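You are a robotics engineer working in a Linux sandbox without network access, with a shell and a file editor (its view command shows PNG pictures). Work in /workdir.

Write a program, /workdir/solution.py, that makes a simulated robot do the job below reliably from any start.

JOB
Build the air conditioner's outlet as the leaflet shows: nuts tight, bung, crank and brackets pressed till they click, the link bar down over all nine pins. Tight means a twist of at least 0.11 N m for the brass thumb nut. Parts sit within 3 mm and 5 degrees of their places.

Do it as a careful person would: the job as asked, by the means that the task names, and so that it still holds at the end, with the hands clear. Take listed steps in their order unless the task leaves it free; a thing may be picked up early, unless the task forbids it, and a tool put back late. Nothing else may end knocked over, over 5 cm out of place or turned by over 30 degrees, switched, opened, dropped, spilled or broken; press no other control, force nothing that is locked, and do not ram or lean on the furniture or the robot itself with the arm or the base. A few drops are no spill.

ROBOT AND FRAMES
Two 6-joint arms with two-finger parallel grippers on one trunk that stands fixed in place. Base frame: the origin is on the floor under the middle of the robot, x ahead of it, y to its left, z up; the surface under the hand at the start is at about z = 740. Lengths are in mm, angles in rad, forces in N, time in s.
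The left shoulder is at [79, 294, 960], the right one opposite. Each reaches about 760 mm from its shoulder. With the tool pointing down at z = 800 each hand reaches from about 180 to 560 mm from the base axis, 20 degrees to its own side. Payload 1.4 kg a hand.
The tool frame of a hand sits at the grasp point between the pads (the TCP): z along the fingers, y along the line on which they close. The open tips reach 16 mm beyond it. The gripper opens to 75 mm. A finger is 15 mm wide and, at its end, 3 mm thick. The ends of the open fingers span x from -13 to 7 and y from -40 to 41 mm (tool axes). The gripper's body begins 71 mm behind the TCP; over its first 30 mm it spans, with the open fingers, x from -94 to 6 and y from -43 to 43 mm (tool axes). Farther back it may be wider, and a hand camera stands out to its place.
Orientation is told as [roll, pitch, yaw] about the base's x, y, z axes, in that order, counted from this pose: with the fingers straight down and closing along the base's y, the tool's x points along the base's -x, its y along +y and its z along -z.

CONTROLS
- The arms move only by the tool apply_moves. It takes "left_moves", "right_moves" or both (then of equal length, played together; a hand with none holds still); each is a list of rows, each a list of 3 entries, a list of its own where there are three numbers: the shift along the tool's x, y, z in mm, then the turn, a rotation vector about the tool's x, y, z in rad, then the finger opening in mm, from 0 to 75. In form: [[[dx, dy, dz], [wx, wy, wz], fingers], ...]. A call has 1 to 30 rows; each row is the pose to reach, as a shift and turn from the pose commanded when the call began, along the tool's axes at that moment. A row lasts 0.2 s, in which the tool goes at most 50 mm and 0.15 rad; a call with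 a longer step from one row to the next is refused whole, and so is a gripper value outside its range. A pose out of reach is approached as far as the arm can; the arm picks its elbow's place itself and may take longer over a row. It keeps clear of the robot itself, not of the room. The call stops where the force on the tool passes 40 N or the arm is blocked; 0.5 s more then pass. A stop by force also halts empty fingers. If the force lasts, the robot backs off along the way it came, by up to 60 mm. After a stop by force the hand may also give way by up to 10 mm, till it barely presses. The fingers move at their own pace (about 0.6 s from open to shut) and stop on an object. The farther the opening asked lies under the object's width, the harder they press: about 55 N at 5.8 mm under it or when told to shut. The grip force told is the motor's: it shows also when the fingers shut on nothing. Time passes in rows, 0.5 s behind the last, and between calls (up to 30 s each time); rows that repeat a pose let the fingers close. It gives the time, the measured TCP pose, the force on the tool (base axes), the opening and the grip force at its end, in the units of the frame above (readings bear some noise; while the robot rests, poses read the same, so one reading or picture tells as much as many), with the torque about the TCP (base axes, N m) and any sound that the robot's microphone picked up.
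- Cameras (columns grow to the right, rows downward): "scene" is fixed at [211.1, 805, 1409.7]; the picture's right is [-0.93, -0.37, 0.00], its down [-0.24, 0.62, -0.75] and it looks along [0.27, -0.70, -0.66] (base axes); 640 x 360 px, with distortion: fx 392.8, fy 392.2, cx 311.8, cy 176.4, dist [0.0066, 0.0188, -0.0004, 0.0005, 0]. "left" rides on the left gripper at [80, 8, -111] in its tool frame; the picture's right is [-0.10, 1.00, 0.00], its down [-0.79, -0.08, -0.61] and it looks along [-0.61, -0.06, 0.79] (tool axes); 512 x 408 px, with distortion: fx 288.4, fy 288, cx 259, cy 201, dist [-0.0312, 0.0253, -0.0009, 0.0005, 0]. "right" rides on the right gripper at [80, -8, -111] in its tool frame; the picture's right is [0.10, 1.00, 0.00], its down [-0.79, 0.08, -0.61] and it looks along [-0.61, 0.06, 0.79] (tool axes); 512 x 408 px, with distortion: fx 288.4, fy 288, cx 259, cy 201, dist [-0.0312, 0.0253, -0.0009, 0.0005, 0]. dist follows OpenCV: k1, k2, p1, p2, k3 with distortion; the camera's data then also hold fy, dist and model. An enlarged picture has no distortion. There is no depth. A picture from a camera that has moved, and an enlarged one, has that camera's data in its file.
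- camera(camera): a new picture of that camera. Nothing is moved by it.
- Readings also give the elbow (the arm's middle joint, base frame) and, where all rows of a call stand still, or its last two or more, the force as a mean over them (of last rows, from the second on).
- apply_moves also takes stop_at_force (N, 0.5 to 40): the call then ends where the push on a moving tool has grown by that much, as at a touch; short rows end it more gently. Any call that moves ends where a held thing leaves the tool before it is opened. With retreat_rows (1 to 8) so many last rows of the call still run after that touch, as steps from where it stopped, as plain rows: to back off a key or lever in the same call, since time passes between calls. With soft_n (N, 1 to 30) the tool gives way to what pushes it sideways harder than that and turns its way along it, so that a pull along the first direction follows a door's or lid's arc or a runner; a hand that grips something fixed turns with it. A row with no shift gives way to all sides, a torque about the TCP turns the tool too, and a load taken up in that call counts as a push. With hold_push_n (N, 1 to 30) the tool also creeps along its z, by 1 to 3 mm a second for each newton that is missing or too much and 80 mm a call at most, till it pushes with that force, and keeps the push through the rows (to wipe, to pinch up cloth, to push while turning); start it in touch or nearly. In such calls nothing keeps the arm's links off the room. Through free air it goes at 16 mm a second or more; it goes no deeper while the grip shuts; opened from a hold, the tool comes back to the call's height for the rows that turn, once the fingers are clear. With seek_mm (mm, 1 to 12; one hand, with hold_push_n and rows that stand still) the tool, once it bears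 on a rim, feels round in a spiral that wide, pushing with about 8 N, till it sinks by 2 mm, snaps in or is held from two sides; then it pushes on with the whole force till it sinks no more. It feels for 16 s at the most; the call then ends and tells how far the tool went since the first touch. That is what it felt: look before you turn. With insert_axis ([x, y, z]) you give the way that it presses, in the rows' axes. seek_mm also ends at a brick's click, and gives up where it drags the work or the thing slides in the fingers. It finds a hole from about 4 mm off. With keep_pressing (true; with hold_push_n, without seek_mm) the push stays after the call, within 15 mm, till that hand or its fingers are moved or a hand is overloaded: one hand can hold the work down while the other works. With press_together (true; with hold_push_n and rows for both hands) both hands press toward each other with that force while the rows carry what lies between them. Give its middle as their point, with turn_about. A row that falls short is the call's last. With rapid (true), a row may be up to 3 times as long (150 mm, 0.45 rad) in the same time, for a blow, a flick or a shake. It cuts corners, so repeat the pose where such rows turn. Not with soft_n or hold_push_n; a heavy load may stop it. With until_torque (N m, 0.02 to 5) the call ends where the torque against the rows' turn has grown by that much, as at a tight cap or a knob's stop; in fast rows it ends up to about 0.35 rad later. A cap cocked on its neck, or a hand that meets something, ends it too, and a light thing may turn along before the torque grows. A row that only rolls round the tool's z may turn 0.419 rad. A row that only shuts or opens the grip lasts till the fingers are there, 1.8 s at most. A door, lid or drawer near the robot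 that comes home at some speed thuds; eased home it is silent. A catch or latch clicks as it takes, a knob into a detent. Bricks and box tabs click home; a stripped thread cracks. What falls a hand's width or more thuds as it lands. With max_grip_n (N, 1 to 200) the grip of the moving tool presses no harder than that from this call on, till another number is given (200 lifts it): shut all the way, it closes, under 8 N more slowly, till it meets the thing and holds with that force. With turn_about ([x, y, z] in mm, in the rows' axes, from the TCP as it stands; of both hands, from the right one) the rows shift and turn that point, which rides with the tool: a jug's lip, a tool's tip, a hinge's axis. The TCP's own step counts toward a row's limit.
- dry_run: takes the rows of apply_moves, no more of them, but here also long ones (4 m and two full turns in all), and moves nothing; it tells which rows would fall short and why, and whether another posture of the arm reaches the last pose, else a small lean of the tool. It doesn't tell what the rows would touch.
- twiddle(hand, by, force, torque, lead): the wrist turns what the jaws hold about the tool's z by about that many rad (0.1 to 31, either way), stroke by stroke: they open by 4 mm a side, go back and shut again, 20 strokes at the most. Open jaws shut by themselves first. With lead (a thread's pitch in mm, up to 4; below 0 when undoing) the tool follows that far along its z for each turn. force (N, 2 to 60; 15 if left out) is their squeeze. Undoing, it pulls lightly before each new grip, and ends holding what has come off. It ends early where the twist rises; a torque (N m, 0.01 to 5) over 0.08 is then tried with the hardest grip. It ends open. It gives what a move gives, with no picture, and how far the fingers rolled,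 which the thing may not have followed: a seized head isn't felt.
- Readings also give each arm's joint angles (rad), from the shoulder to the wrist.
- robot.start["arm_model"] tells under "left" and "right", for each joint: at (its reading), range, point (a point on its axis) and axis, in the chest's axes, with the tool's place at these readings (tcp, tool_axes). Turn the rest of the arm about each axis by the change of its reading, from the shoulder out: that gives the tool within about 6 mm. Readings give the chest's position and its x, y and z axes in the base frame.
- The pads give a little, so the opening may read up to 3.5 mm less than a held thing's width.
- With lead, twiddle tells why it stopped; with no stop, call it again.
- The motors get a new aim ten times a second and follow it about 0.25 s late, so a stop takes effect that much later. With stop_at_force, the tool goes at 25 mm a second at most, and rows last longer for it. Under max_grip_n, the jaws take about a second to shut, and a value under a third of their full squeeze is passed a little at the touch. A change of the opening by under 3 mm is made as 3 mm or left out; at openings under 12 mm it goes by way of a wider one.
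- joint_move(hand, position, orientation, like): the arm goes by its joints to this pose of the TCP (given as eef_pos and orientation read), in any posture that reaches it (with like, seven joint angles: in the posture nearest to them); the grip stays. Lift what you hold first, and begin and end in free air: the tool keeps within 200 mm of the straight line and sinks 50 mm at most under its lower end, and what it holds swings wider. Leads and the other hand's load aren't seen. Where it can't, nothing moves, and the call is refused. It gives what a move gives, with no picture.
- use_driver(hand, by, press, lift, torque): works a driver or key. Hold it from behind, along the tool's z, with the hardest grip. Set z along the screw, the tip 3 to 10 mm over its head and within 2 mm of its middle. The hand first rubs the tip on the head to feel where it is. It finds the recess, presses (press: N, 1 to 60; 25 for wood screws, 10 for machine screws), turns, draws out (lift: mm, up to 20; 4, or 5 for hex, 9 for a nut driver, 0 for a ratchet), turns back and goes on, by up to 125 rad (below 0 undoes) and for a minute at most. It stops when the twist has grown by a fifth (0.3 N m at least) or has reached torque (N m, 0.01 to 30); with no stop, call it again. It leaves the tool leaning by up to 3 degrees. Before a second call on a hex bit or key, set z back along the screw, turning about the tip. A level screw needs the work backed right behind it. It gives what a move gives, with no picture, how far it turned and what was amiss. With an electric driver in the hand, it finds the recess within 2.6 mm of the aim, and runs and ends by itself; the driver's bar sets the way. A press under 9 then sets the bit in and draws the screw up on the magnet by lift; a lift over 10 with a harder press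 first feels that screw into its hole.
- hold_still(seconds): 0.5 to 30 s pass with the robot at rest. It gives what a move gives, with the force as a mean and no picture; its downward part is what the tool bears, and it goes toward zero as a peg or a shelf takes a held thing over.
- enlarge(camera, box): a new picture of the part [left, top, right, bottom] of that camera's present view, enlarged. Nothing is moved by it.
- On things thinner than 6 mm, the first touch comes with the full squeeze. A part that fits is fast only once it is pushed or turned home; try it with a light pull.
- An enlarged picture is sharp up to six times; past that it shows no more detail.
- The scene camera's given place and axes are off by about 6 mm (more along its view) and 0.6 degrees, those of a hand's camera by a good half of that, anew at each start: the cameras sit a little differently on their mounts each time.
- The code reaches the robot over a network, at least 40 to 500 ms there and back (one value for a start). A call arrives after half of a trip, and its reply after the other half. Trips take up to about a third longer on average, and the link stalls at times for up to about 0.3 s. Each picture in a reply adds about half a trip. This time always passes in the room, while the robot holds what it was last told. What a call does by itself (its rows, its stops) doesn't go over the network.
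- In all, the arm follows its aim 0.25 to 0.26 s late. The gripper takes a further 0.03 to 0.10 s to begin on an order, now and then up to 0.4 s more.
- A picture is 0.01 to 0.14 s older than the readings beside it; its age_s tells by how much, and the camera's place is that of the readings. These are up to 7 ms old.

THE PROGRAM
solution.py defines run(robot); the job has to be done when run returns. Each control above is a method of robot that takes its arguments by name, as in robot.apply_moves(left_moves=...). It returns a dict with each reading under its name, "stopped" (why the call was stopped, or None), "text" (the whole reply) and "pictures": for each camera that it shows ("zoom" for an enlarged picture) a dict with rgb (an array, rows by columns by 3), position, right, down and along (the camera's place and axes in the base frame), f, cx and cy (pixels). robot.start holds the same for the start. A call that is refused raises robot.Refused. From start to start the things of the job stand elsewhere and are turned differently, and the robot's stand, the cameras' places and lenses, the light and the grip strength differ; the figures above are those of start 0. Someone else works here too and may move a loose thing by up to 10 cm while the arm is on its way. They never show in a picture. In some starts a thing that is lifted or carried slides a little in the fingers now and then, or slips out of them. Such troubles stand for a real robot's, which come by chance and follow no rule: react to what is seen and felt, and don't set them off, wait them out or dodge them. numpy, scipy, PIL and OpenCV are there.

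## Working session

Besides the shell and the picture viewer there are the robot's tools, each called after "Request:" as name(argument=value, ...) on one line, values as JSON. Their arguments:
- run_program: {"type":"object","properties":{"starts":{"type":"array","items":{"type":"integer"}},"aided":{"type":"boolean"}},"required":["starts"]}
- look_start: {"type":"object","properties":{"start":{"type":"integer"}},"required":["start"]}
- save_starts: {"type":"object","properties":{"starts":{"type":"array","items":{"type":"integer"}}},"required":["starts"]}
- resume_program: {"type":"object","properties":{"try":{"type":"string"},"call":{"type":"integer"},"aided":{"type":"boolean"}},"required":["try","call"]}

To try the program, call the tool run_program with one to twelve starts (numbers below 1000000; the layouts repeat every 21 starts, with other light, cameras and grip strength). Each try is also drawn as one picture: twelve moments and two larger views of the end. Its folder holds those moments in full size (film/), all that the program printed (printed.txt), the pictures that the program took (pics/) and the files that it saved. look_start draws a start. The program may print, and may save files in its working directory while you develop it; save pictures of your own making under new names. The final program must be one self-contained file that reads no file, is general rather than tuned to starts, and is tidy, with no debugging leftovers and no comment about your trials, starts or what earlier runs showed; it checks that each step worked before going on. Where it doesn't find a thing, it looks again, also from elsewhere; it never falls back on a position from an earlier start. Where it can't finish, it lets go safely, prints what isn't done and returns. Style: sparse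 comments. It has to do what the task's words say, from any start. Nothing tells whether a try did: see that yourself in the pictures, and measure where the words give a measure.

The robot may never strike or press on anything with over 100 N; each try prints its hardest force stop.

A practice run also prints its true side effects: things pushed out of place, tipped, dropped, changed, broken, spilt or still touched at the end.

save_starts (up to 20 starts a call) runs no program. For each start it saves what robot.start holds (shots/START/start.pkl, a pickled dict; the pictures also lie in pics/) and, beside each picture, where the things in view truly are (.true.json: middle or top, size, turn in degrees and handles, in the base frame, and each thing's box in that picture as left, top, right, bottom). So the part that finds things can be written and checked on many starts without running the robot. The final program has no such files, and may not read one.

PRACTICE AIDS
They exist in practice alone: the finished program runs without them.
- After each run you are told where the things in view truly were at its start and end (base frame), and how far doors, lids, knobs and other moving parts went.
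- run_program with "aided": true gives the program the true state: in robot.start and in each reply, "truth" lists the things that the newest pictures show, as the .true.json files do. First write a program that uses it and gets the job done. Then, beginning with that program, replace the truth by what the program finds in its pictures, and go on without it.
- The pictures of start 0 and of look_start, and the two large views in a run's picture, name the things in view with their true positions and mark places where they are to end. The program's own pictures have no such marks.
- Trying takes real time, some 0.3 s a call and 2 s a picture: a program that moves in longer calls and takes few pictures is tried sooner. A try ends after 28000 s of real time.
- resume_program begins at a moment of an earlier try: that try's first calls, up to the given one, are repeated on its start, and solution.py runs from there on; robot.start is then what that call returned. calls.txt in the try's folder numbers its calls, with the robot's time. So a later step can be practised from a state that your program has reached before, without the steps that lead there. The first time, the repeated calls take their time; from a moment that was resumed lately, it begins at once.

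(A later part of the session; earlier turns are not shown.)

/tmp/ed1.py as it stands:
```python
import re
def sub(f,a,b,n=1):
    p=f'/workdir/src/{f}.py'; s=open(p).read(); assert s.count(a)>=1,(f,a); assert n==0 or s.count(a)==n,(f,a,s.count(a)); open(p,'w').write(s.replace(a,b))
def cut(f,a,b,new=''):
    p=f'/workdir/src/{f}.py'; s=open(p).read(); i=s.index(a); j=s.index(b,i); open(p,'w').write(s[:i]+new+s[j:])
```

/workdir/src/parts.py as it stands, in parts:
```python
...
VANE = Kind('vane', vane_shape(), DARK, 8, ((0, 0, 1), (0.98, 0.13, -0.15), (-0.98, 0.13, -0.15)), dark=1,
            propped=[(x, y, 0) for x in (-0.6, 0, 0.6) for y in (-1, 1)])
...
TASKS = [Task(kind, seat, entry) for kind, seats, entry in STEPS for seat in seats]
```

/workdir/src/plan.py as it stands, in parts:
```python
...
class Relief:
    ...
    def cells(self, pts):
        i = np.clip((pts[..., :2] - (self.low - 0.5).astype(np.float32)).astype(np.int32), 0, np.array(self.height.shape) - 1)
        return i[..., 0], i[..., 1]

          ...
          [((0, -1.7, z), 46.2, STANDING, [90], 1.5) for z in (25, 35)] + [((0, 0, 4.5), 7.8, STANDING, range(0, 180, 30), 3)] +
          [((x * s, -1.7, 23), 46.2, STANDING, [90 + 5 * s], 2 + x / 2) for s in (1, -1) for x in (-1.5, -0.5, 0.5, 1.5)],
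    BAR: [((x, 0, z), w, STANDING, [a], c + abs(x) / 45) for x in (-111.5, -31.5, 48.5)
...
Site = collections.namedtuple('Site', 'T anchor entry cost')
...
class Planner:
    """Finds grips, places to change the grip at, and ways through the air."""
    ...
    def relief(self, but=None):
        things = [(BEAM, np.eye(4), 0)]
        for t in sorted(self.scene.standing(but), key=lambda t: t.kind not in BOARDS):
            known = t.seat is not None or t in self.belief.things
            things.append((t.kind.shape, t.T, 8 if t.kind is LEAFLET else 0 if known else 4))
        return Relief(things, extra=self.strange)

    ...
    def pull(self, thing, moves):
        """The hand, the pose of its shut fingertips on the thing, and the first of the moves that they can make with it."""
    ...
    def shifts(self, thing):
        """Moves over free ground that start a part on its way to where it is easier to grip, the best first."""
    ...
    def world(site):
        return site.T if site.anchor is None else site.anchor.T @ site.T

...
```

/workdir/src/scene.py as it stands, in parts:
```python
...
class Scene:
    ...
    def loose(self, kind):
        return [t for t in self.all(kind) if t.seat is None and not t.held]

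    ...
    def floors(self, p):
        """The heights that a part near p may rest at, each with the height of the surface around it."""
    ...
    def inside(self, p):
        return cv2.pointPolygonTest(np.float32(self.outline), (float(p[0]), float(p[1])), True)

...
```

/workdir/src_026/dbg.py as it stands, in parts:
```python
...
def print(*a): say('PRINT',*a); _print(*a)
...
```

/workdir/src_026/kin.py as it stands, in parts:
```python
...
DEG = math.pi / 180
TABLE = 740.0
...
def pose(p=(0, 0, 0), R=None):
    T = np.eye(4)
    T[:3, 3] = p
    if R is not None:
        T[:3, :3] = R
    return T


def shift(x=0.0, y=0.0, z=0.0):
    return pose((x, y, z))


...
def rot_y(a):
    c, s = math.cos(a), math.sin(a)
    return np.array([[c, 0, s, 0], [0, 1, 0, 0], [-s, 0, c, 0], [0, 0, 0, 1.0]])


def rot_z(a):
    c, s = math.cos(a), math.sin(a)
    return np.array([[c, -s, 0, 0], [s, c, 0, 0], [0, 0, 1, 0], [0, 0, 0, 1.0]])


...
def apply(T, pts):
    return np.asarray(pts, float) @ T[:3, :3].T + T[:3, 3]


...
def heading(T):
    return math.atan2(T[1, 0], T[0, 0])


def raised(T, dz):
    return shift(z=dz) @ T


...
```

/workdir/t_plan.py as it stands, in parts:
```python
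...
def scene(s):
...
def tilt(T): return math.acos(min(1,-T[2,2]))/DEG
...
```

```bash
cd /workdir; cat src/scene.py
```

```text
# ---------------------------------------------------------------- finding things

GRID_X, GRID_Y, CELL = np.arange(60, 1000, 4.0), np.arange(-720, 800, 4.0), 4.0
Blob = collections.namedtuple('Blob', 'p mm patch middle known')


def colours(view, white):
    hue, sat, val = cv2.split(cv2.cvtColor((view.img / white).astype(np.float32), cv2.COLOR_RGB2HSV))
    hue = (hue + 30) % 360 - 30
    out = np.zeros(hue.shape, np.uint8)
    out[(sat < 0.1) | (sat < 0.25) & (hue > 15) & (hue < 105)] = PALE
    out[(hue >= 105) & (hue < 180) & (sat >= 0.1) & (sat < 0.4)] = MAT
    out[val < 0.3] = DARK
    # Mat and wood keep their tint in the shade.
    red, green, blue = cv2.split(cv2.GaussianBlur((view.img / white).astype(np.float32), (0, 0), 1.0))
    out[(val < 0.3) & (green - (red + blue) / 2 > 0.112 * (green + 0.02))] = MAT
    out[(hue > 17) & (hue < 40) & (sat > 0.3) & (val > 0.2) | (val < 0.3) & (red - blue > 0.35 * (red + 0.02))] = WOOD
    for colour, lo, hi, least in ((BRASS, 34, 62, 0.6), (ORANGE, 15, 28, 0.65), (ORANGE, 15, 26, 0.55), (RED, -15, 15, 0.5),
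                                  (BLUE, 200, 230, 0.45)):
        out[(hue >= lo) & (hue < hi) & (sat > least) & (val > 0.06)] = colour
    # Brass that mirrors wood is as red as wood in the shade.
    _, patch = cv2.connectedComponents(((out == BRASS) | (hue >= 27) & (hue < 34) & (sat > 0.75) & (val > 0.06)).astype(np.uint8))
    share = np.bincount(patch.ravel(), (out == BRASS).ravel()) / np.maximum(np.bincount(patch.ravel()), 1)
    out[share[patch] > 0.2] = BRASS
    return out


def plan_view(views, masks, z):
    """For each cell of the plane at height z, the share of the pictures whose mask covers it."""
    pts = np.stack(np.meshgrid(GRID_X, GRID_Y, [z], indexing='ij'), -1)[:, :, 0]
    share, weight = np.zeros((2,) + pts.shape[:2], np.float32)
    for view, mask in zip(views, masks):
        local = apply(inv(view.T), pts)
        uv = view.pixels(local)
        w = view.free(uv) * (local[..., 2] > 30) * (100 / np.linalg.norm(local, axis=2)) ** 3
        share += w * sample(mask.astype(np.float32), uv)
        weight += w
    return share / (weight + 1e-5)


def oblongs(share, length, width):
    """Places and headings at which an oblong of that size stands out, the plainest first."""
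    n = int(math.hypot(length, width) / 2 / CELL) + 7
    x, y = np.meshgrid(*[np.arange(-n, n + 1) * CELL] * 2, indexing='ij')
    yaws = np.arange(0, math.pi, min(5 * DEG, width / length))
    worth = []
    for a in yaws:
        out = np.maximum(np.abs(x * math.cos(a) + y * math.sin(a)) - length / 2,
                         np.abs(y * math.cos(a) - x * math.sin(a)) - width / 2)
        inside, ring = out < 0, (out > 4) & (out < 22)
        worth.append(cv2.filter2D(share, -1, inside / inside.sum() - ring / ring.sum(), borderType=cv2.BORDER_CONSTANT))
    which, worth = np.argmax(worth, 0), np.max(worth, 0)
    peaks = np.argwhere((worth == cv2.dilate(worth, disc(12))) & (worth > 0.25))
    peaks = sorted(map(tuple, peaks), key=lambda p: -worth[p])
    return [shift(GRID_X[i], GRID_Y[j]) @ rot_z(yaws[which[i, j]]) for i, j in peaks]


def level_pivot(kind, T):
    return pose(kind.middle, T[:3, :3].T)


class Scene:
    """What lies where, as far as the pictures have shown it."""

    def __init__(self, belief):
        self.belief, self.things, self.white, self.base = belief, [], {}, None
        self.bare, self.strange = np.zeros((2, len(GRID_X), len(GRID_Y)), bool)
        self.outline = oblong(GRID_X[0], GRID_X[-1], GRID_Y[0], GRID_Y[-1])
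        self.mistaken = []

    def all(self, kind):
        return [t for t in self.things if t.kind is kind]

    def loose(self, kind):
        return [t for t in self.all(kind) if t.seat is None and not t.held]

    def missing(self, kind):
        return len(self.all(kind)) < kind.count

    def forget(self, thing):
        self.belief.forget(thing)
        if thing in self.things:
            self.things.remove(thing)

    def standing(self, but=None):
        for thing in self.things:
            if thing.seat is not None and thing is not but:
                thing.T = self.base.T @ thing.seat
        return [t for t in self.things if not t.held and t is not but]

    def paint(self, view):
        if view.colours is None:
            white = self.white.get(view.hand)
            view.colours = colours(view, np.percentile(view.img[~view.blocked], 93, axis=0) if white is None else white)
        return view.colours

    def screens(self, view, thing, T):
        """The other things that may hide some of this one."""
        found = [(BEAM, np.eye(4))] * bool(min(view.T[0, 3], T[0, 3]) < 200)
        tool = view.T @ inv(self.belief.mount(view.hand))
        ray = apply(T, thing.kind.middle) - view.T[:3, 3]
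        for other in self.standing(thing) + [t for t in [view.load] if t and t.held and t is not thing]:
            To = tool @ other.T if other.held else other.T
            d = apply(To, other.kind.middle) - view.T[:3, 3]
            beside = np.linalg.norm(d - ray * np.clip(d @ ray / (ray @ ray), 0, 1))
            if beside < other.kind.radius + thing.kind.radius and other.kind is not LEAFLET:
                found.append((other.kind.shape, To))
        return found

    def weigh(self, view, thing):
        view.T = self.belief.camera(view)
        self.paint(view)
        found = self.belief.match(view, thing, () if thing.held else self.screens(view, thing, thing.T))
        found.shown = found.amount > 8
        found.worth = found.score if found.shown and found.surprise < 60 else -1.0
        return found

    def see(self, view, thing, least=0.55, slip=None):
        """Refines the thing's pose on this picture, if it shows there about as expected or has slipped that far."""
        found = self.weigh(view, thing)
        if slip and found.worth < (0.7 if thing.held else 0.85):
            origin = np.zeros(3) if thing.held else None
            with self.belief.trial():
                self.belief.loosen(thing, slip, origin)
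                wider = self.weigh(view, thing)
            # The farther a held part is to have moved, the more of its edges must speak for that.
            gain = (1.12 + 0.03 * wider.surprise + 0.01 * np.linalg.norm(wider.update[2][3:]) / DEG) * thing.held
            if wider.worth > max(found.worth + 0.1, least, 0.6) and wider.worth * wider.amount > gain * found.worth * found.amount:
                self.belief.loosen(thing, slip, origin)
                found = wider
        found.good = found.worth >= least
        if found.good:
            self.belief.accept(view, found)
        return found

    def find_large(self, kind, views, least=0.4, fallen=None):
        """Finds such a thing where it belongs, or where it has fallen onto something of that height."""
        thing = (self.all(kind) + [Thing(kind)])[0]
        masks = []
        for view in views:
            view.T = self.belief.camera(view)
            mask = (self.paint(view) == kind.colour) & self.telling(view, kind.colour)
            for other in self.standing(thing):
                if other.kind.colour == kind.colour and (other.kind is not LEAFLET or kind is not BASE):
                    mask &= ~silhouette(other.kind.shape.solids, view, other.T, 3)
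            masks.append(mask)
        aloft = kind in (BAR, LOUVRE)
        rest = TABLE + (15 * aloft if fallen is None else fallen)
        length, width = (420, 130) if kind is LEAFLET else (kind.high - kind.low)[:2]
        share = plan_view(views, masks, rest + (0 if kind is LEAFLET else min(kind.high[2], 15) / 2))
        if kind is LEAFLET:
            share = cv2.morphologyEx(share, cv2.MORPH_CLOSE, disc(4))
        places = oblongs(share, length, width)
        if kind in BOARDS and thing.T is not None:
            places = [T for T in places if np.linalg.norm((T - thing.T)[:2, 3]) < 140]
        laid = [t.T for t in self.all(BAR) + self.all(LOUVRE)]
        if kind is RACK and laid:
            between = shift(*np.mean(laid, 0)[:2, 3]) @ rot_z(heading(laid[0]))
            places = [T for T in places if gap(T, between)[0] < 110][:2] + [between]
        spread = (25, 25, 2, 2, 2, 4) if kind is LEAFLET else (14, 4, 5, 1.5, 1, 2) if aloft else (20, 20, 1.5, 0.5, 0.5, 4)
        spread, best = (spread if fallen is None else (14, 6, 7, 10, 4, 3)), None
        for place in places[:3] + [T @ shift(*aside) for T in places[:kind.colour == WOOD] for aside in circle(12, 4)]:
            for flip in range(360 // kind.turn % 2 + 1):
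                T = raised(place, rest) @ rot_z(flip * math.pi) @ shift(y=-width / 2 * (kind is LEAFLET))
                if thing.T is not None and kind.turn == 360 and T[:3, 0] @ thing.T[:3, 0] < 0 and not aloft:
                    continue
                shown = sorted(views, key=lambda v: -silhouette(kind.shape.solids, v, T)[~v.blocked].sum())[:2]
                candidate, agree, amount = Thing(kind), 0.0, 0.0
                with self.belief.trial():
                    self.belief.put(candidate, T, spread, T)
                    for view in shown:
                        found = self.belief.match(view, candidate, self.screens(view, thing, T))
                        agree, amount = agree + found.score * found.amount, amount + found.amount
                        if found.score > 0.5:
                            self.belief.accept(view, found)
                if agree / (amount + 10) > least:
                    least, best = agree / (amount + 10), candidate.T
            if least > 0.8:
                break
        if best is None:
            return None
        if aloft or kind is LEAFLET:
            self.belief.put(thing, best, (6, 4, 4, 1.5, 1, 1.5), best)
        else:
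            self.belief.put(thing, shift(*best[:2, 3], TABLE) @ rot_z(heading(best)), (10, 10, 0.2, 0.05, 0.05, 2))
        if thing not in self.things:
            self.things.append(thing)
        thing.worth = least
        return thing

    def beneath(self, p):
        """The things that parts can rest on, each with how far p lies within its outline."""
        boards = [t for t in self.things if t.kind in BOARDS]
        return [(t, (t.kind.high - np.abs(apply(inv(t.T), p)))[:2].min()) for t in boards]

    def floors(self, p):
        """The heights that a part near p may rest at, each with the height of the surface around it."""
        found, covered = [], False
        for thing, inside in self.beneath(p):
            x, y, _ = apply(inv(thing.T), p)
            top = TABLE + BOARDS[thing.kind]
            covered |= inside > 15
            if inside > -15:
                found.append((top, top))
                found += [(TABLE + z, top) for hx, hy, r, z in HOLLOWS.get(thing.kind, ())
                          if math.hypot(x - hx, y - hy) < r + 14]
        return found + [(TABLE, TABLE)] * (not covered)

    def borne(self, p, surface):
        """Whether a surface of that height lies open under p."""
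        boards = self.beneath(p)
        if surface == TABLE:
            return all(inside < 0 for _, inside in boards)
        return any(inside > -4 for _, inside in boards)

    def inside(self, p):
        return cv2.pointPolygonTest(np.float32(self.outline), (float(p[0]), float(p[1])), True)

    def table(self):
        cells = np.zeros(self.bare.shape, np.uint8)
        cv2.fillConvexPoly(cells, np.int32((self.outline - (GRID_X[0], GRID_Y[0])) / CELL)[:, ::-1], 1)
        return cv2.erode(cells, disc(1)) > 0

    def telling(self, view, colour):
        """The pixels at which a part of that colour would stand out."""
        mask = ~view.blocked
        if colour in (PALE, DARK):
            p = view.on_plane(np.stack(np.meshgrid(np.arange(view.w), np.arange(view.h)), -1), TABLE)
            if colour == PALE:
                mask &= sample(np.pad(self.table(), 1).astype(np.uint8), (p[..., 1::-1] - (GRID_Y[0], GRID_X[0])) / CELL + 1) > 0
            mask &= ~silhouette(BEAM.solids, view, np.eye(4), view.f[0] / 30)
        return mask

    def blobs(self, view, colour, but=None):
        """Patches of that colour, of a part's size, that no known thing accounts for."""
        paint, known = self.paint(view), self.telling(view, colour)
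        for other in self.standing(but):
            if other.kind.colour == colour:
                known &= ~silhouette(other.kind.shape.solids, view, other.T, view.f[0] / (25 if other.kind is LEAFLET else 110))
        mask = ((paint == colour) & known).astype(np.uint8)
        if colour == PALE:
            mask = cv2.morphologyEx(mask, cv2.MORPH_OPEN, disc(1 + view.f[0] / 700))
        found, masks = [], [(cv2.morphologyEx(mask, cv2.MORPH_CLOSE, disc(view.f[0] / 280)), 1.2)]
        for mask, thin in masks:
            n, index, stats, middles = cv2.connectedComponentsWithStats(mask)
            for i in np.flatnonzero(stats[1:, 4] > 20) + 1:
                p = view.on_plane(middles[i], TABLE + (35 if colour == DARK else 10))
                mm = apply(inv(view.T), p)[2] / view.f[0]
                area, length = stats[i, 4] * mm * mm, stats[i, 2:4].max() * mm
                if not 0 < mm * view.f[0] < 650 or self.inside(p) < -20 or not 70 < area < 6000:
                    continue
                if length > 85 and thin < 3:
                    # A part's patch may hang together with the line of some edge.
                    masks.append((cv2.morphologyEx(np.uint8(index == i), cv2.MORPH_OPEN, disc(max(thin / mm, 1))), thin + 1))
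                if area < 3500 and length < 100 and shoulder_distance(nearest_hand(p), p) < 800:
                    away = cv2.distanceTransform((index != i).astype(np.uint8), cv2.DIST_L2, 3)
                    ground = [MAT] + [t.kind.colour for t, inside in self.beneath(p) if inside > -40 and t.kind.colour != colour]
                    around = (away > 3) & (away < 4 + 8 / mm) & known
                    if around.any() and np.isin(paint[around], ground).mean() > (0.15 if colour == DARK else 0.3):
                        found.append(Blob(p, mm, index == i, middles[i], known))
        return found

    def identify(self, view, kind, blob, thing=None, leaning=False):
        """The pose of such a part that best explains the patch."""
        cut, uv = view.window(blob.middle, 1.5 * kind.radius / blob.mm, 56)
        target = sample(blob.patch.astype(np.float32), uv) > 0.5
        known = view.free(uv, 0) & (sample(blob.known.astype(np.float32), uv) > 0.5)
        well = silhouette([[apply(t.T, t.kind.shape.well)] for t in self.all(PARTS_BLOCK)], cut, np.eye(4))

        def centre(mask):
            return np.argwhere(mask).mean(0)[::-1] if mask.any() else vec(28, 28)

        def overlap(T, surface):
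            mask = silhouette(kind.shape.solids, cut, T, floor=surface)
            if well.any():
                mask |= silhouette(kind.shape.solids, cut, T) & well
            mask &= known
            return (mask & target).sum() / max((mask | target).sum(), 1), centre(mask)

        def guess(rest, yaw, floor, surface):
            z = floor + apply(rest, kind.middle)[2]
            T = shift(*view.on_plane(blob.middle, z)[:2], floor) @ rot_z(yaw * DEG) @ rest
            T = pose(cut.on_plane(aim, z) - cut.on_plane(overlap(T, surface)[1], z)) @ T
            bonus = 0.1 * min(blob.mm + 0.2, 1) * (rest[2, 2] > 0.99 and kind not in (CRANK, BRACKET))
            bonus -= 0.12 * (not leaning and not self.borne(apply(T, kind.middle), surface))
            return overlap(T, surface)[0] + bonus, bonus, T, (rest, yaw, floor, surface)

        aim = centre(target)
        guesses = [guess(rest, yaw, *floor) for rest in kind.rests + kind.leanings * leaning
                   for floor in self.floors(view.on_plane(blob.middle, TABLE + 8 + apply(rest, kind.middle)[2]))
                   for yaw in range(0, (kind.turn or 1) if abs(rest[2, 2]) > 0.99 else 360, 20)]
        guesses.sort(key=lambda g: -g[0])
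        best, tried = None, []
        outside, inside = (cv2.distanceTransform(m.astype(np.uint8), cv2.DIST_L2, 3) for m in (~blob.patch, blob.patch | ~blob.known))
        away = np.where(blob.known, np.where(blob.patch, 0.5 - inside, outside - 0.5), np.nan).astype(np.float32)
        screens = self.screens(view, thing or Thing(kind), guesses[0][2])
        for share, bonus, T, (rest, yaw, floor, surface) in guesses:
            if share < max(0.4, guesses[0][0] - 0.2) or len(tried) == 8:
                break
            if any(np.abs(T[:3, 1:] - other[:3, 1:]).max(0) @ (1, 1, 0.15) < 0.55 for other in tried):
                continue
            tried.append(T)
            spins = kind.turn or abs(T[2, 2]) < 0.9
            T = max((guess(rest, yaw + d * bool(spins), floor, surface) for d in (0, -7, 7)), key=lambda g: g[0])[2]
            spread = (6, 6, 7, 15, 15, 12) if leaning else (4, 4, 1.5, 1.5, 1.5, 12 if spins else 0.1)
            how = kind.shape, [view], T, spread, level_pivot(kind, T)
            near = fit(*how, np.maximum(kind.radius * vec(0.3, 0.2, 0.14, 0.1, 0.07) / blob.mm, 3), True,
                       screens=screens, away=away, floor=surface - 0.5).T
            near = max(T, near, key=lambda T: overlap(T, surface)[0])
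            reaches = [r for r in (14, 9, 6, 4) if r < 2.5 / blob.mm] + [3, 2, 2]
            found = fit(*how, reaches, dark=kind.dark, screens=screens, start=near)
            found.worth = overlap(found.T, surface)[0] + 0.6 * found.score + bonus
            if kind is MOTOR:
                shaft = silhouette(kind.shape.solids[-1:], view, found.T, 1)
                found.worth += 0.15 if (view.colours[shaft] == BRASS).sum() > 0.06 * shaft.sum() else -0.15
            found.rest, found.floor = rest, floor
            if best is None or found.worth > best.worth:
                best = found
        return best

    def taken(self, kind, T, but=None):
        """Whether a like part is known to be there."""
        p = apply(T, kind.middle)
        for other in [t for t in self.standing(but) if t.kind in SMALL and t.kind.colour == kind.colour]:
            sure = other.seat is not None or other in self.belief.things
            if np.linalg.norm((other.middle() - p)[:2 + sure]) < (0.4 if sure else 0.8) * kind.radius + 8 * (not sure):
                return True
        return False

    def find_small(self, views, leaning=False):
        """Adds the parts that are still missing."""
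        for view in views:
            view.T = self.belief.camera(view)
        for colour in sorted({k.colour for k in SMALL if self.missing(k)}):
            patches = [(view, blob) for view in views for blob in self.blobs(view, colour)]
            finds = []
            for view, blob in sorted(patches, key=lambda vb: vb[1].mm):
                if any(f.worth > 1.3 and (silhouette(k.shape.solids, view, f.T) & blob.patch).sum() > 0.3 * blob.patch.sum()
                       for k, f in finds):
                    continue
                for kind in (k for k in SMALL if k.colour == colour and self.missing(k)):
                    found = self.identify(view, kind, blob, leaning=leaning)
                    if found and found.score > 0.5 and self.inside(found.T[:3, 3]) > -8:
                        found.worth -= 0.002 * max(gap(found.T, self.base.T)[0] - 520, 0)
                        finds += [(kind, found)] * bool(found.worth > 0.9)
            for kind, found in sorted(finds, key=lambda kf: -kf[1].worth):
                thing = Thing(kind, found.T)
                mistaken = [p for k, p in self.mistaken if k is kind and np.linalg.norm(thing.middle() - p) < 0.8 * kind.radius + 8]
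                if self.missing(kind) and not self.taken(kind, found.T) and found.worth > min(0.9 + 0.2 * len(mistaken), 1.3):
                    thing.worth = found.worth
                    self.things.append(thing)

    def gone(self, view, thing):
        """Whether the picture shows the thing's place without it."""
        mask = silhouette(thing.kind.shape.solids, view, thing.T)
        whole, (u, v) = mask.sum(), view.project(thing.middle())
        if not (0 < u < view.w and 0 < v < view.h and whole > 40):
            return False
        mask &= ~view.blocked
        for shape, T in self.screens(view, thing, thing.T):
            if T[2, 3] + shape.corners[:, 2].max() > TABLE + 26:
                mask &= ~silhouette(shape.solids[1:] if shape is BASE.shape else shape.solids, view, T)
        near = silhouette(thing.kind.shape.solids, view, thing.T, view.f[0] / 30 * (thing.kind in SMALL))
        return mask.sum() > 0.7 * whole and (near & (self.paint(view) == thing.kind.colour)).sum() < 0.2 * whole

    def review(self, view):
        """Brings the scene up to date with one wide picture."""
        for board in [t for t in self.things if t.kind in (BASE, VANE_BLOCK, PARTS_BLOCK)]:
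            if (silhouette(board.kind.shape.solids[:1], view, board.T) & ~view.blocked).sum() > 6000:
                self.see(view, board, 0.7)
        for thing in [t for kind in SMALL for t in self.loose(kind) if self.gone(view, t)]:
            self.forget(thing)
        self.find_small([view])

    def examine(self, view, thing):
        """Finds out anew, from a close picture, how a small part lies; its worth tells how plain that is."""
        kind = thing.kind
        blobs = [b for b in self.blobs(view, kind.colour, thing) if np.linalg.norm((b.p - thing.middle())[:2]) < kind.radius + 25]
        finds = []
        for leaning in (False, True):
            if all(f.worth < 1.35 for f in finds):
                for found in [f for f in (self.identify(view, kind, b, thing, leaning) for b in blobs) if f]:
                    found.worth -= 0.06 * leaning
                    finds += [found] * bool(found.worth > 0.95 and not self.taken(kind, found.T, thing))
        spin = 4 if kind.turn or abs(thing.T[2, 2]) < 0.9 else 0.1
        ways, least, worth = [(thing.T, (6, 6, 1.5, 2, 2, 1.5 * spin), 0.0)], 0.62 if kind is MOTOR else 0.72, 0.0
        if finds:
            found = max(finds, key=lambda f: f.worth - 0.01 * gap(f.T, thing.T)[0])
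            turn = found.T @ inv(found.rest)
            flat = shift(*turn[:2, 3], found.floor) @ rot_z(heading(turn)) @ found.rest
            stands = found.rest[2, 2] > 0.99
            spin, least, worth = 0.1 if stands and not kind.turn else 4, 0.55, found.worth
            ways = [(found.T, (4, 4, 5, 8, 8, spin), 0.0)]
            if any(found.rest is rest for rest in kind.rests):
                ways.append((flat, (4, 4, 0.4, 0.4, 0.4, spin) if stands else (4, 4, 0.7, 1.5, 1.5, spin), 0.07))
        if kind is MOTOR:
            ways += [(T @ rot_z(math.pi), *rest) for T, *rest in ways]
        scores = []
        for T, spread, bonus in ways:
            with self.belief.trial():
                self.belief.put(thing, T, spread)
                scores.append(self.see(view, thing, 0).score + bonus)
        T, spread, at_rest = ways[np.argmax(scores)]
        self.belief.put(thing, T, spread)
        thing.worth = worth if at_rest else min(worth, 1.0)
        return self.see(view, thing, least).good

    def study(self, views):
        """Makes what it can of a set of pictures."""
        for view in views:
            if self.base is None:
                self.base = self.find_large(BASE, [view], 0.75)
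                if self.base:
                    self.see(view, self.base)
        if self.base is None:
            return
        plates = {v: silhouette(BASE.shape.solids[:1], v, self.base.T) for v in views}
        for view in sorted(views, key=lambda v: -plates[v].sum()):
            view.T = self.belief.camera(view)
            plate = silhouette(BASE.shape.solids[:1], view, self.base.T) & ~view.blocked
            if plate.sum() > 2500 and self.see(view, self.base, 0.8).good and view.hand not in self.white:
                plate = silhouette(BASE.shape.solids[:1], view, self.base.T) & ~view.blocked
                self.white[view.hand] = np.percentile(view.img[plate], 70, axis=0)
            view.colours = None
        self.bare |= plan_view(views, [self.paint(v) == MAT for v in views], TABLE) > 0.6
        cells = np.argwhere(cv2.morphologyEx(self.bare.astype(np.uint8), cv2.MORPH_OPEN, disc(3)))
        if len(cells):
            self.outline = cv2.boxPoints(cv2.minAreaRect(np.float32(cells * CELL + (GRID_X[0], GRID_Y[0]))))
        for kind in (LOUVRE, BAR, RACK, VANE_BLOCK, PARTS_BLOCK, LEAFLET):
            if not self.all(kind) and self.find_large(kind, views):
                for view in views:
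                    self.see(view, self.all(kind)[0], 0.7)
        covered = plan_view(views, [~np.isin(self.paint(v), (MAT, DARK, 0)) for v in views], TABLE + 8) > 0.8
        self.find_small(views)
        covered = covered.astype(np.uint8)
        for thing in self.standing():
            cells = (apply(thing.T, thing.kind.shape.corners)[:, :2] - (GRID_X[0], GRID_Y[0])) / CELL
            hull = cv2.convexHull(np.int32(cells[:, ::-1]))
            cv2.fillConvexPoly(covered, hull, 0)
            cv2.polylines(covered, [hull], True, 0, 12)
        self.strange |= (cv2.morphologyEx(covered, cv2.MORPH_OPEN, disc(4)) > 0) & self.table()
```

```bash
cd /workdir; python - <<'P'
exec(open('/tmp/ed1.py').read())
sub('plan',"for x in (-1.5, -0.5, 0.5, 1.5)],","for x in (-1.5, -0.5, 0.5, 1.5, 2.5)],")
P
cat > t_lie.py <<'P'
from t_plan import *
def one(a):
    s,seed=a; rng=np.random.default_rng(seed+100*s)
    S=scene(s); P=Planner(S); P.grips=GR.get; t0=time.time()
    n=rng.integers(4,12)
    for task in TASKS[:1+n]:
        L=S.loose(task.kind)
        if L: L[0].seat=task.seat
    task=TASKS[1+n]; 
    V=S.loose(VANE); t=V[rng.integers(len(V))]; p0=t.T[:3,3].copy(); rel=P.relief(t)
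    for _ in range(500):
        p=p0+rng.normal(size=3)*(45,45,0); fl=S.floors(p); T=shift(*p[:2],fl[-1][0] if fl[-1][0]==TABLE else fl[0][0])@rot_z(rng.uniform(0,6.3))@VANE.rests[rng.integers(1,3)]
        pts=apply(T,VANE.shape.points); h=rel.height[rel.cells(pts)]
        if (pts[:,2]-h).min()>-.2 and (pts[:,2]-h).min()<.5 and np.ptp(h)<1 and S.inside(p)>30: break
    t.T=raised(T,rng.normal()*.5); goal=Site(task.seat,S.base,task.entry,0); txt='%s hd%.0f '%(T[:3,3].round(),heading(T@rot_y(-math.pi/2))/DEG)
    spare=[k.seat for k in TASKS[2+n:] if k.kind is VANE]
    for n in range(8):
        leg=P.leg(t,goal,spare)
        if leg is None:
            plan=P.pull(t,P.shifts(t))
            if plan is None:
                leg=P.leg(t,goal,spare,give=6.)
                if leg is None: txt+='FAIL'; break
                txt+='GIVE '
            else:
                txt+='DRAG(%s,t%.0f,%d,%d) '%(plan[0][0],tilt(plan[1]),*plan[2][:2]); t.T=pose(plan[2])@t.T; continue
        A=t.T@leg.G; t.T=P.world(leg.site)@leg.onto; txt+='%s%.0f/%.0f w%.0f c%.0f %s, '%(leg.hand[0],tilt(A),tilt(t.T@leg.G),leg.width,leg.cost,(leg.site.anchor.kind.name if leg.site.anchor else 'stand' if t.T[2,2]>.9 else 'lie'))
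        if leg.site is goal: break
    return f'{s} {seed} {time.time()-t0:.0f}s '+txt
if __name__=='__main__':
    from multiprocessing import Pool
    cv2.setNumThreads(1)
    for r in Pool(2).imap(one,[(s,k) for k in range(int(sys.argv[1]),int(sys.argv[2])) for s in range(20)]): print(r,flush=True)
P
timeout 560 python t_lie.py 0 1
```

```text
0 0 55s [321. 366. 766.] hd-74 l3/3 w46 c22 lie, l59/40 w46 c13 vane block, l20/20 w2 c3 base, 
1 0 68s [540. 521. 751.] hd-158 l9/9 w46 c22 lie, l59/40 w46 c13 vane block, l10/10 w2 c3 base, 
2 0 56s [339. 380. 751.] hd35 DRAG(l,t0,21,-12) l3/3 w46 c43 lie, r54/45 w46 c33 stand, r45/45 w2 c14 vane block, l50/50 w2 c7 base, 
3 0 91s [684. 149. 751.] hd-10 DRAG(l,t48,-24,43) l36/36 w46 c35 lie, l3/3 w46 c23 lie, l59/40 w46 c15 vane block, l30/30 w2 c4 base, 
4 0 96s [732. 269. 751.] hd-165 l49/49 w46 c38 lie, r54/45 w46 c25 stand, r10/10 w46 c5 base, 
5 0 56s [509. 340. 766.] hd161 l54/45 w46 c23 stand, l20/20 w2 c3 base, 
6 0 73s [290. 257. 751.] hd-116 l3/3 w46 c22 lie, l59/40 w46 c13 vane block, l10/10 w2 c3 base, 
7 0 7s [507. 196. 766.] hd107 l59/40 w46 c14 vane block, l30/30 w2 c4 base, 
8 0 98s [573. 452. 751.] hd160 l19/19 w46 c23 lie, l59/40 w46 c13 vane block, l10/10 w2 c3 base, 
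9 0 51s [439. 413. 766.] hd-51 l3/3 w46 c22 lie, l59/40 w46 c13 base, l20/20 w2 c3 base, 
10 0 141s [588. 423. 751.] hd18 l22/22 w46 c34 lie, r3/3 w46 c23 lie, r39/60 w46 c15 base, l10/10 w2 c3 base, 
11 0 108s [611. 550. 751.] hd-96 DRAG(l,t38,-69,-39) l3/3 w46 c33 lie, l54/45 w46 c24 stand, l0/0 w46 c4 base, 
12 0 62s [455. 497. 751.] hd146 l9/9 w46 c23 lie, l59/40 w46 c15 vane block, l20/20 w2 c4 base, 
```

```bash
cd /workdir; grep -n -A16 ' pull ' runs/026_start45/out.txt | grep -v trim | cut -c1-170 | head -90
```

```text
1216:1996 c1097  pull bracket 13 ('right', '[ 767.6 -374.5  766.2] y-90 t54', array([-69.3, -40. ,   0. ]))
1217-1999 c1098     ! r F [-1.6  0.   1. ] M [0.03, 0.0, -0.01] z847.5 w 0.0
1218-2002 c1099     ! r F [-1.9  0.4  1. ] M [0.04, 0.05, -0.09] z794.3 w 0.0
1219-2004 c1100     ! r F [-5.   0.7  0.8] M [-0.02, 0.02, -0.01] z792.0 w 0.0
1221-2004 c1101     v404 see bracket 0.97/102 s1 [-0.8 -0.8  0.7 -0.   0.4 -0. ] 
1222-2006 c1102     ! r F [ 4.3 -0.7 -1.1] M [0.03, 0.01, -0.01] z767.5 w 0.0
1224-2009 c1103     ! r F [-6.   1.2  2.5] M [0.03, -0.01, 0.0] z764.1 w 0.0
1225-2015 c1104     ! r F [ 4.4 -0.9 -1.4] M [0.02, -0.01, -0.01] z758.0 w 0.0
1226-2016 c1105     ! r F [ 7.6 -1.6 -3.8] M [0.0, 0.07, 0.03] z759.2 w 0.0
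1227-2018 c1106     ! r F [ 0.6 -0.4 -1.9] M [-0.01, -0.03, 0.03] z787.1 w 0.0
1229-2024 c1109   forget bracket [ 695.2 -428.1  745.8] y170 t90
1230-2024 c1109   forget bracket [ 695.2 -428.1  745.8] y170 t90
1231-2024 c1109 PRINT again: the bracket is not where it seemed to be
--
1236:2029 c1113  pull bracket 12 ('right', '[ 759.9 -371.7  767.8] y-120 t54', array([-80.,   0.,   0.]))
1237-2033 c1114     ! r F [ 1.4 -1.7  0.1] M [0.03, -0.01, 0.02] z793.9 w 0.0
1238-2035 c1115     ! r F [-11.9   2.1   2.5] M [0.06, -0.04, 0.04] z795.0 w 0.0
1239-2036 c1116     ! r F [-11.    0.9   1.8] M [0.0, -0.07, 0.01] z791.8 w 0.0
1241-2036 c1117     v408 see bracket 0.94/91 s2 [ 0.2 -1.7  1.1  0.  -0.3  0.2] 
1242-2039 c1118     ! r F [ 5.1  0.1 -1.1] M [0.02, 0.0, 0.0] z769.1 w 0.0
1244-2041 c1119     ! r F [ 7.2 -1.1 -0.2] M [0.0, -0.03, -0.03] z766.2 w 0.0
1245-2048 c1120     ! r F [2.  0.3 0. ] M [-0.01, 0.02, -0.05] z761.1 w 0.0
1246-2049 c1121     ! r F [-0.2  0.3  0. ] M [-0.01, 0.05, 0.03] z761.0 w 0.0
1247-2051 c1122     ! r F [ 3.8 -0.7 -0.9] M [-0.01, -0.01, -0.01] z789.8 w 0.0
1249-2055 c1125   forget bracket [ 681.4 -391.2  745.8] y-165 t90
1250-2055 c1125   forget bracket [ 681.4 -391.2  745.8] y-165 t90
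1251-2055 c1125 PRINT again: the bracket is not where it seemed to be
--
1263:2072 c1134  pull bracket 13 ('right', '[ 765.  -374.4  766.3] y-90 t54', array([-69.3, -40. ,   0. ]))
1264-2075 c1135     ! r F [-4.   0.5 -0.4] M [-0.03, 0.01, 0.0] z846.9 w 0.0
1265-2078 c1136     ! r F [-3.2  1.   0.4] M [0.03, 0.07, -0.05] z793.6 w 0.0
1266-2079 c1137     ! r F [-6.   1.9  1.6] M [-0.01, -0.02, 0.0] z793.0 w 0.0
1268-2079 c1138     v416 see bracket 0.97/104 s6 [-0.9 -4.2 -0.  -0.   0.1 -0.2] 
1269-2082 c1139     ! r F [ 5.4 -1.1 -1.9] M [-0.02, 0.0, 0.01] z766.5 w 0.0
1271-2084 c1140     ! r F [-1.4 -0.1  1.8] M [0.04, 0.06, -0.01] z764.9 w 0.0
1272-2091 c1141     ! r F [ 5.7 -1.  -2.4] M [0.02, 0.06, -0.01] z760.0 w 0.0
1273-2091 c1142     ! r F [ 0.2 -0.2 -1. ] M [0.03, 0.01, 0.01] z760.0 w 0.0
1274-2094 c1143     ! r F [ 4.2 -1.2 -1.8] M [-0.02, 0.0, -0.04] z789.4 w 0.0
1276-2100 c1146   forget bracket [ 693.2 -429.4  745.7] y170 t90
1277-2100 c1146   forget bracket [ 693.2 -429.4  745.7] y170 t90
1278-2100 c1146 PRINT again: the bracket is not where it seemed to be
--
1283:2103 c1149  pull bracket 12 ('right', '[ 746.3 -392.4  768. ] y105 t54', array([-69.3,  40. ,   0. ]))
1284-2106 c1150     ! r F [ 7.9 -0.6 -1.5] M [0.02, 0.05, 0.02] z801.6 w 0.0
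1285-2108 c1151     ! r F [-8.3  0.8  1.7] M [-0.04, 0.03, 0.03] z793.9 w 0.0
1286-2109 c1152     ! r F [ 3.1 -0.6 -0.3] M [-0.01, -0.01, -0.01] z792.7 w 0.0
1288-2109 c1153     v420 see bracket 0.90/100 s5 [ 1.   2.8  0.6 -0.  -0.2  0.4] 
1289-2112 c1154     ! r F [-1.6 -0.3 -0.4] M [0.0, 0.01, -0.03] z770.5 w 0.0
1291-2114 c1155     ! r F [-3.5  1.   2.1] M [-0.02, 0.0, 0.01] z766.5 w 0.0
1292-2121 c1156     ! r F [ 3.8 -0.2 -1.6] M [0.01, 0.05, 0.01] z760.4 w 0.0
1293-2121 c1157     ! r F [ 0.3 -0.1 -1.5] M [-0.04, -0.02, 0.0] z760.9 w 0.0
1294-2124 c1158     ! r F [ 4.3 -0.8 -1.2] M [-0.02, 0.03, 0.0] z790.0 w 0.0
1296-2128 c1161   forget bracket [ 671.9 -363.   745.9] y-166 t90
1297-2128 c1161   forget bracket [ 671.9 -363.   745.9] y-166 t90
1298-2128 c1161 PRINT again: the bracket is not where it seemed to be
--
1303:2131 c1164  pull bracket 11 ('right', '[ 747.1 -389.9  768. ] y105 t54', array([-69.3,  40. ,   0. ]))
1304-2134 c1165     ! r F [-1.8 -0.6  0.7] M [0.01, 0.0, -0.01] z799.4 w 0.0
1305-2136 c1166     ! r F [-0.7 -0.7  0.1] M [-0.04, 0.03, 0.01] z795.4 w 0.0
1306-2137 c1167     ! r F [-1.7  0.4 -0.1] M [-0.03, 0.0, 0.01] z792.1 w 0.0
1308-2137 c1168     v424 see bracket 0.92/99 s0 [ 0.5  0.4  0.6  0.  -0.1  0.1] 
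1309-2140 c1169     ! r F [-3.   0.7  1.2] M [0.01, 0.01, 0.04] z772.5 w 0.0
1311-2142 c1170     ! r F [ 3.1 -0.1  2.2] M [0.02, 0.05, 0.0] z766.8 w 0.0
1312-2149 c1171     ! r F [ 3.5  0.2 -1.6] M [-0.03, 0.02, 0.02] z760.0 w 0.0
1313-2150 c1172     ! r F [-3.9  0.9  1.3] M [0.05, 0.01, -0.01] z760.1 w 0.0
1314-2152 c1173     ! r F [ 2.1 -0.6 -0.6] M [-0.04, 0.04, 0.01] z788.5 w 0.0
1316-2156 c1176   forget bracket [ 672.  -361.3  745.9] y-172 t90
1317-2156 c1176   forget bracket [ 672.  -361.3  745.9] y-172 t90
1318-2156 c1176 PRINT again: the bracket is not where it seemed to be
--
1323:2159 c1179  pull bracket 11 ('right', '[ 747.  -389.7  768. ] y105 t54', array([-69.3,  40. ,   0. ]))
1324-2162 c1180     ! r F [ 3.4 -0.3 -0.8] M [0.04, 0.03, 0.01] z802.2 w 0.0
1325-2164 c1181     ! r F [-7.1  0.6  0.1] M [-0.03, 0.02, 0.04] z795.5 w 0.0
1326-2166 c1182     ! r F [12.4 -1.8 -2.8] M [0.02, 0.07, 0.0] z792.4 w 0.0
1328-2166 c1183     v428 see bracket 0.90/99 s1 [ 0.5  0.3  1.1 -0.  -0.3 -0. ] 
1329-2169 c1184     ! r F [-6.9  1.4  1.5] M [-0.03, -0.02, 0.0] z771.8 w 0.0
1331-2171 c1185     ! r F [-4.9  0.5  2.3] M [-0.02, -0.01, 0.04] z765.9 w 0.0
1332-2178 c1186     ! r F [ 3.5 -0.2  0.1] M [-0.02, -0.03, -0.03] z765.3 w 0.0
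1333-2178 c1187     ! r F [ 3.4  1.  -0.2] M [-0.01, 0.07, -0.05] z765.1 w 0.0
1334-2181 c1188     ! r F [-1.2  0.   0.2] M [-0.02, -0.01, 0.0] z795.3 w 0.0
1336-2185 c1192     v430 see bracket 0.99/84 s5 [ 5.9 -8.7 -0.6 -0.1 -0.2  8.6] 
1337-2185 c1192   examine bracket True [ 677.3 -369.6  745.6] y-171 t90 w0.00
1339-2189 c1195     v432 see bracket 0.96/75 s1 [ 0.3  0.3 -0.3 -0.6  0.1 -0.2] 
--
1630:2660 c1458  pull louvre 36 ('right', '[512.5 -35.5 793.5] y105 t15', array([-25.,   0.,   0.]))
1631-2691 c1459     ! r F [-6.  -3.8 -1.3] M [0.04, -0.02, 0.01] z842.0 w 0.0
1632-2695 c1460     ! r F [3.7 1.8 0.5] M [-0.04, 0.0, 0.05] z820.3 w 0.0
1633-2696 c1461     ! r F [ 2.7  0.9 -0.3] M [0.02, 0.02, 0.0] z818.8 w 0.0
1635-2696 c1462     v529 see louvre 1.00/89 s1 [ 0.9 -0.1  0.  -0.1 -0.2  0.1] 
1636-2699 c1463     ! r F [-3.8 -1.8  0.6] M [0.0, -0.03, 0.01] z796.8 w 0.0
```

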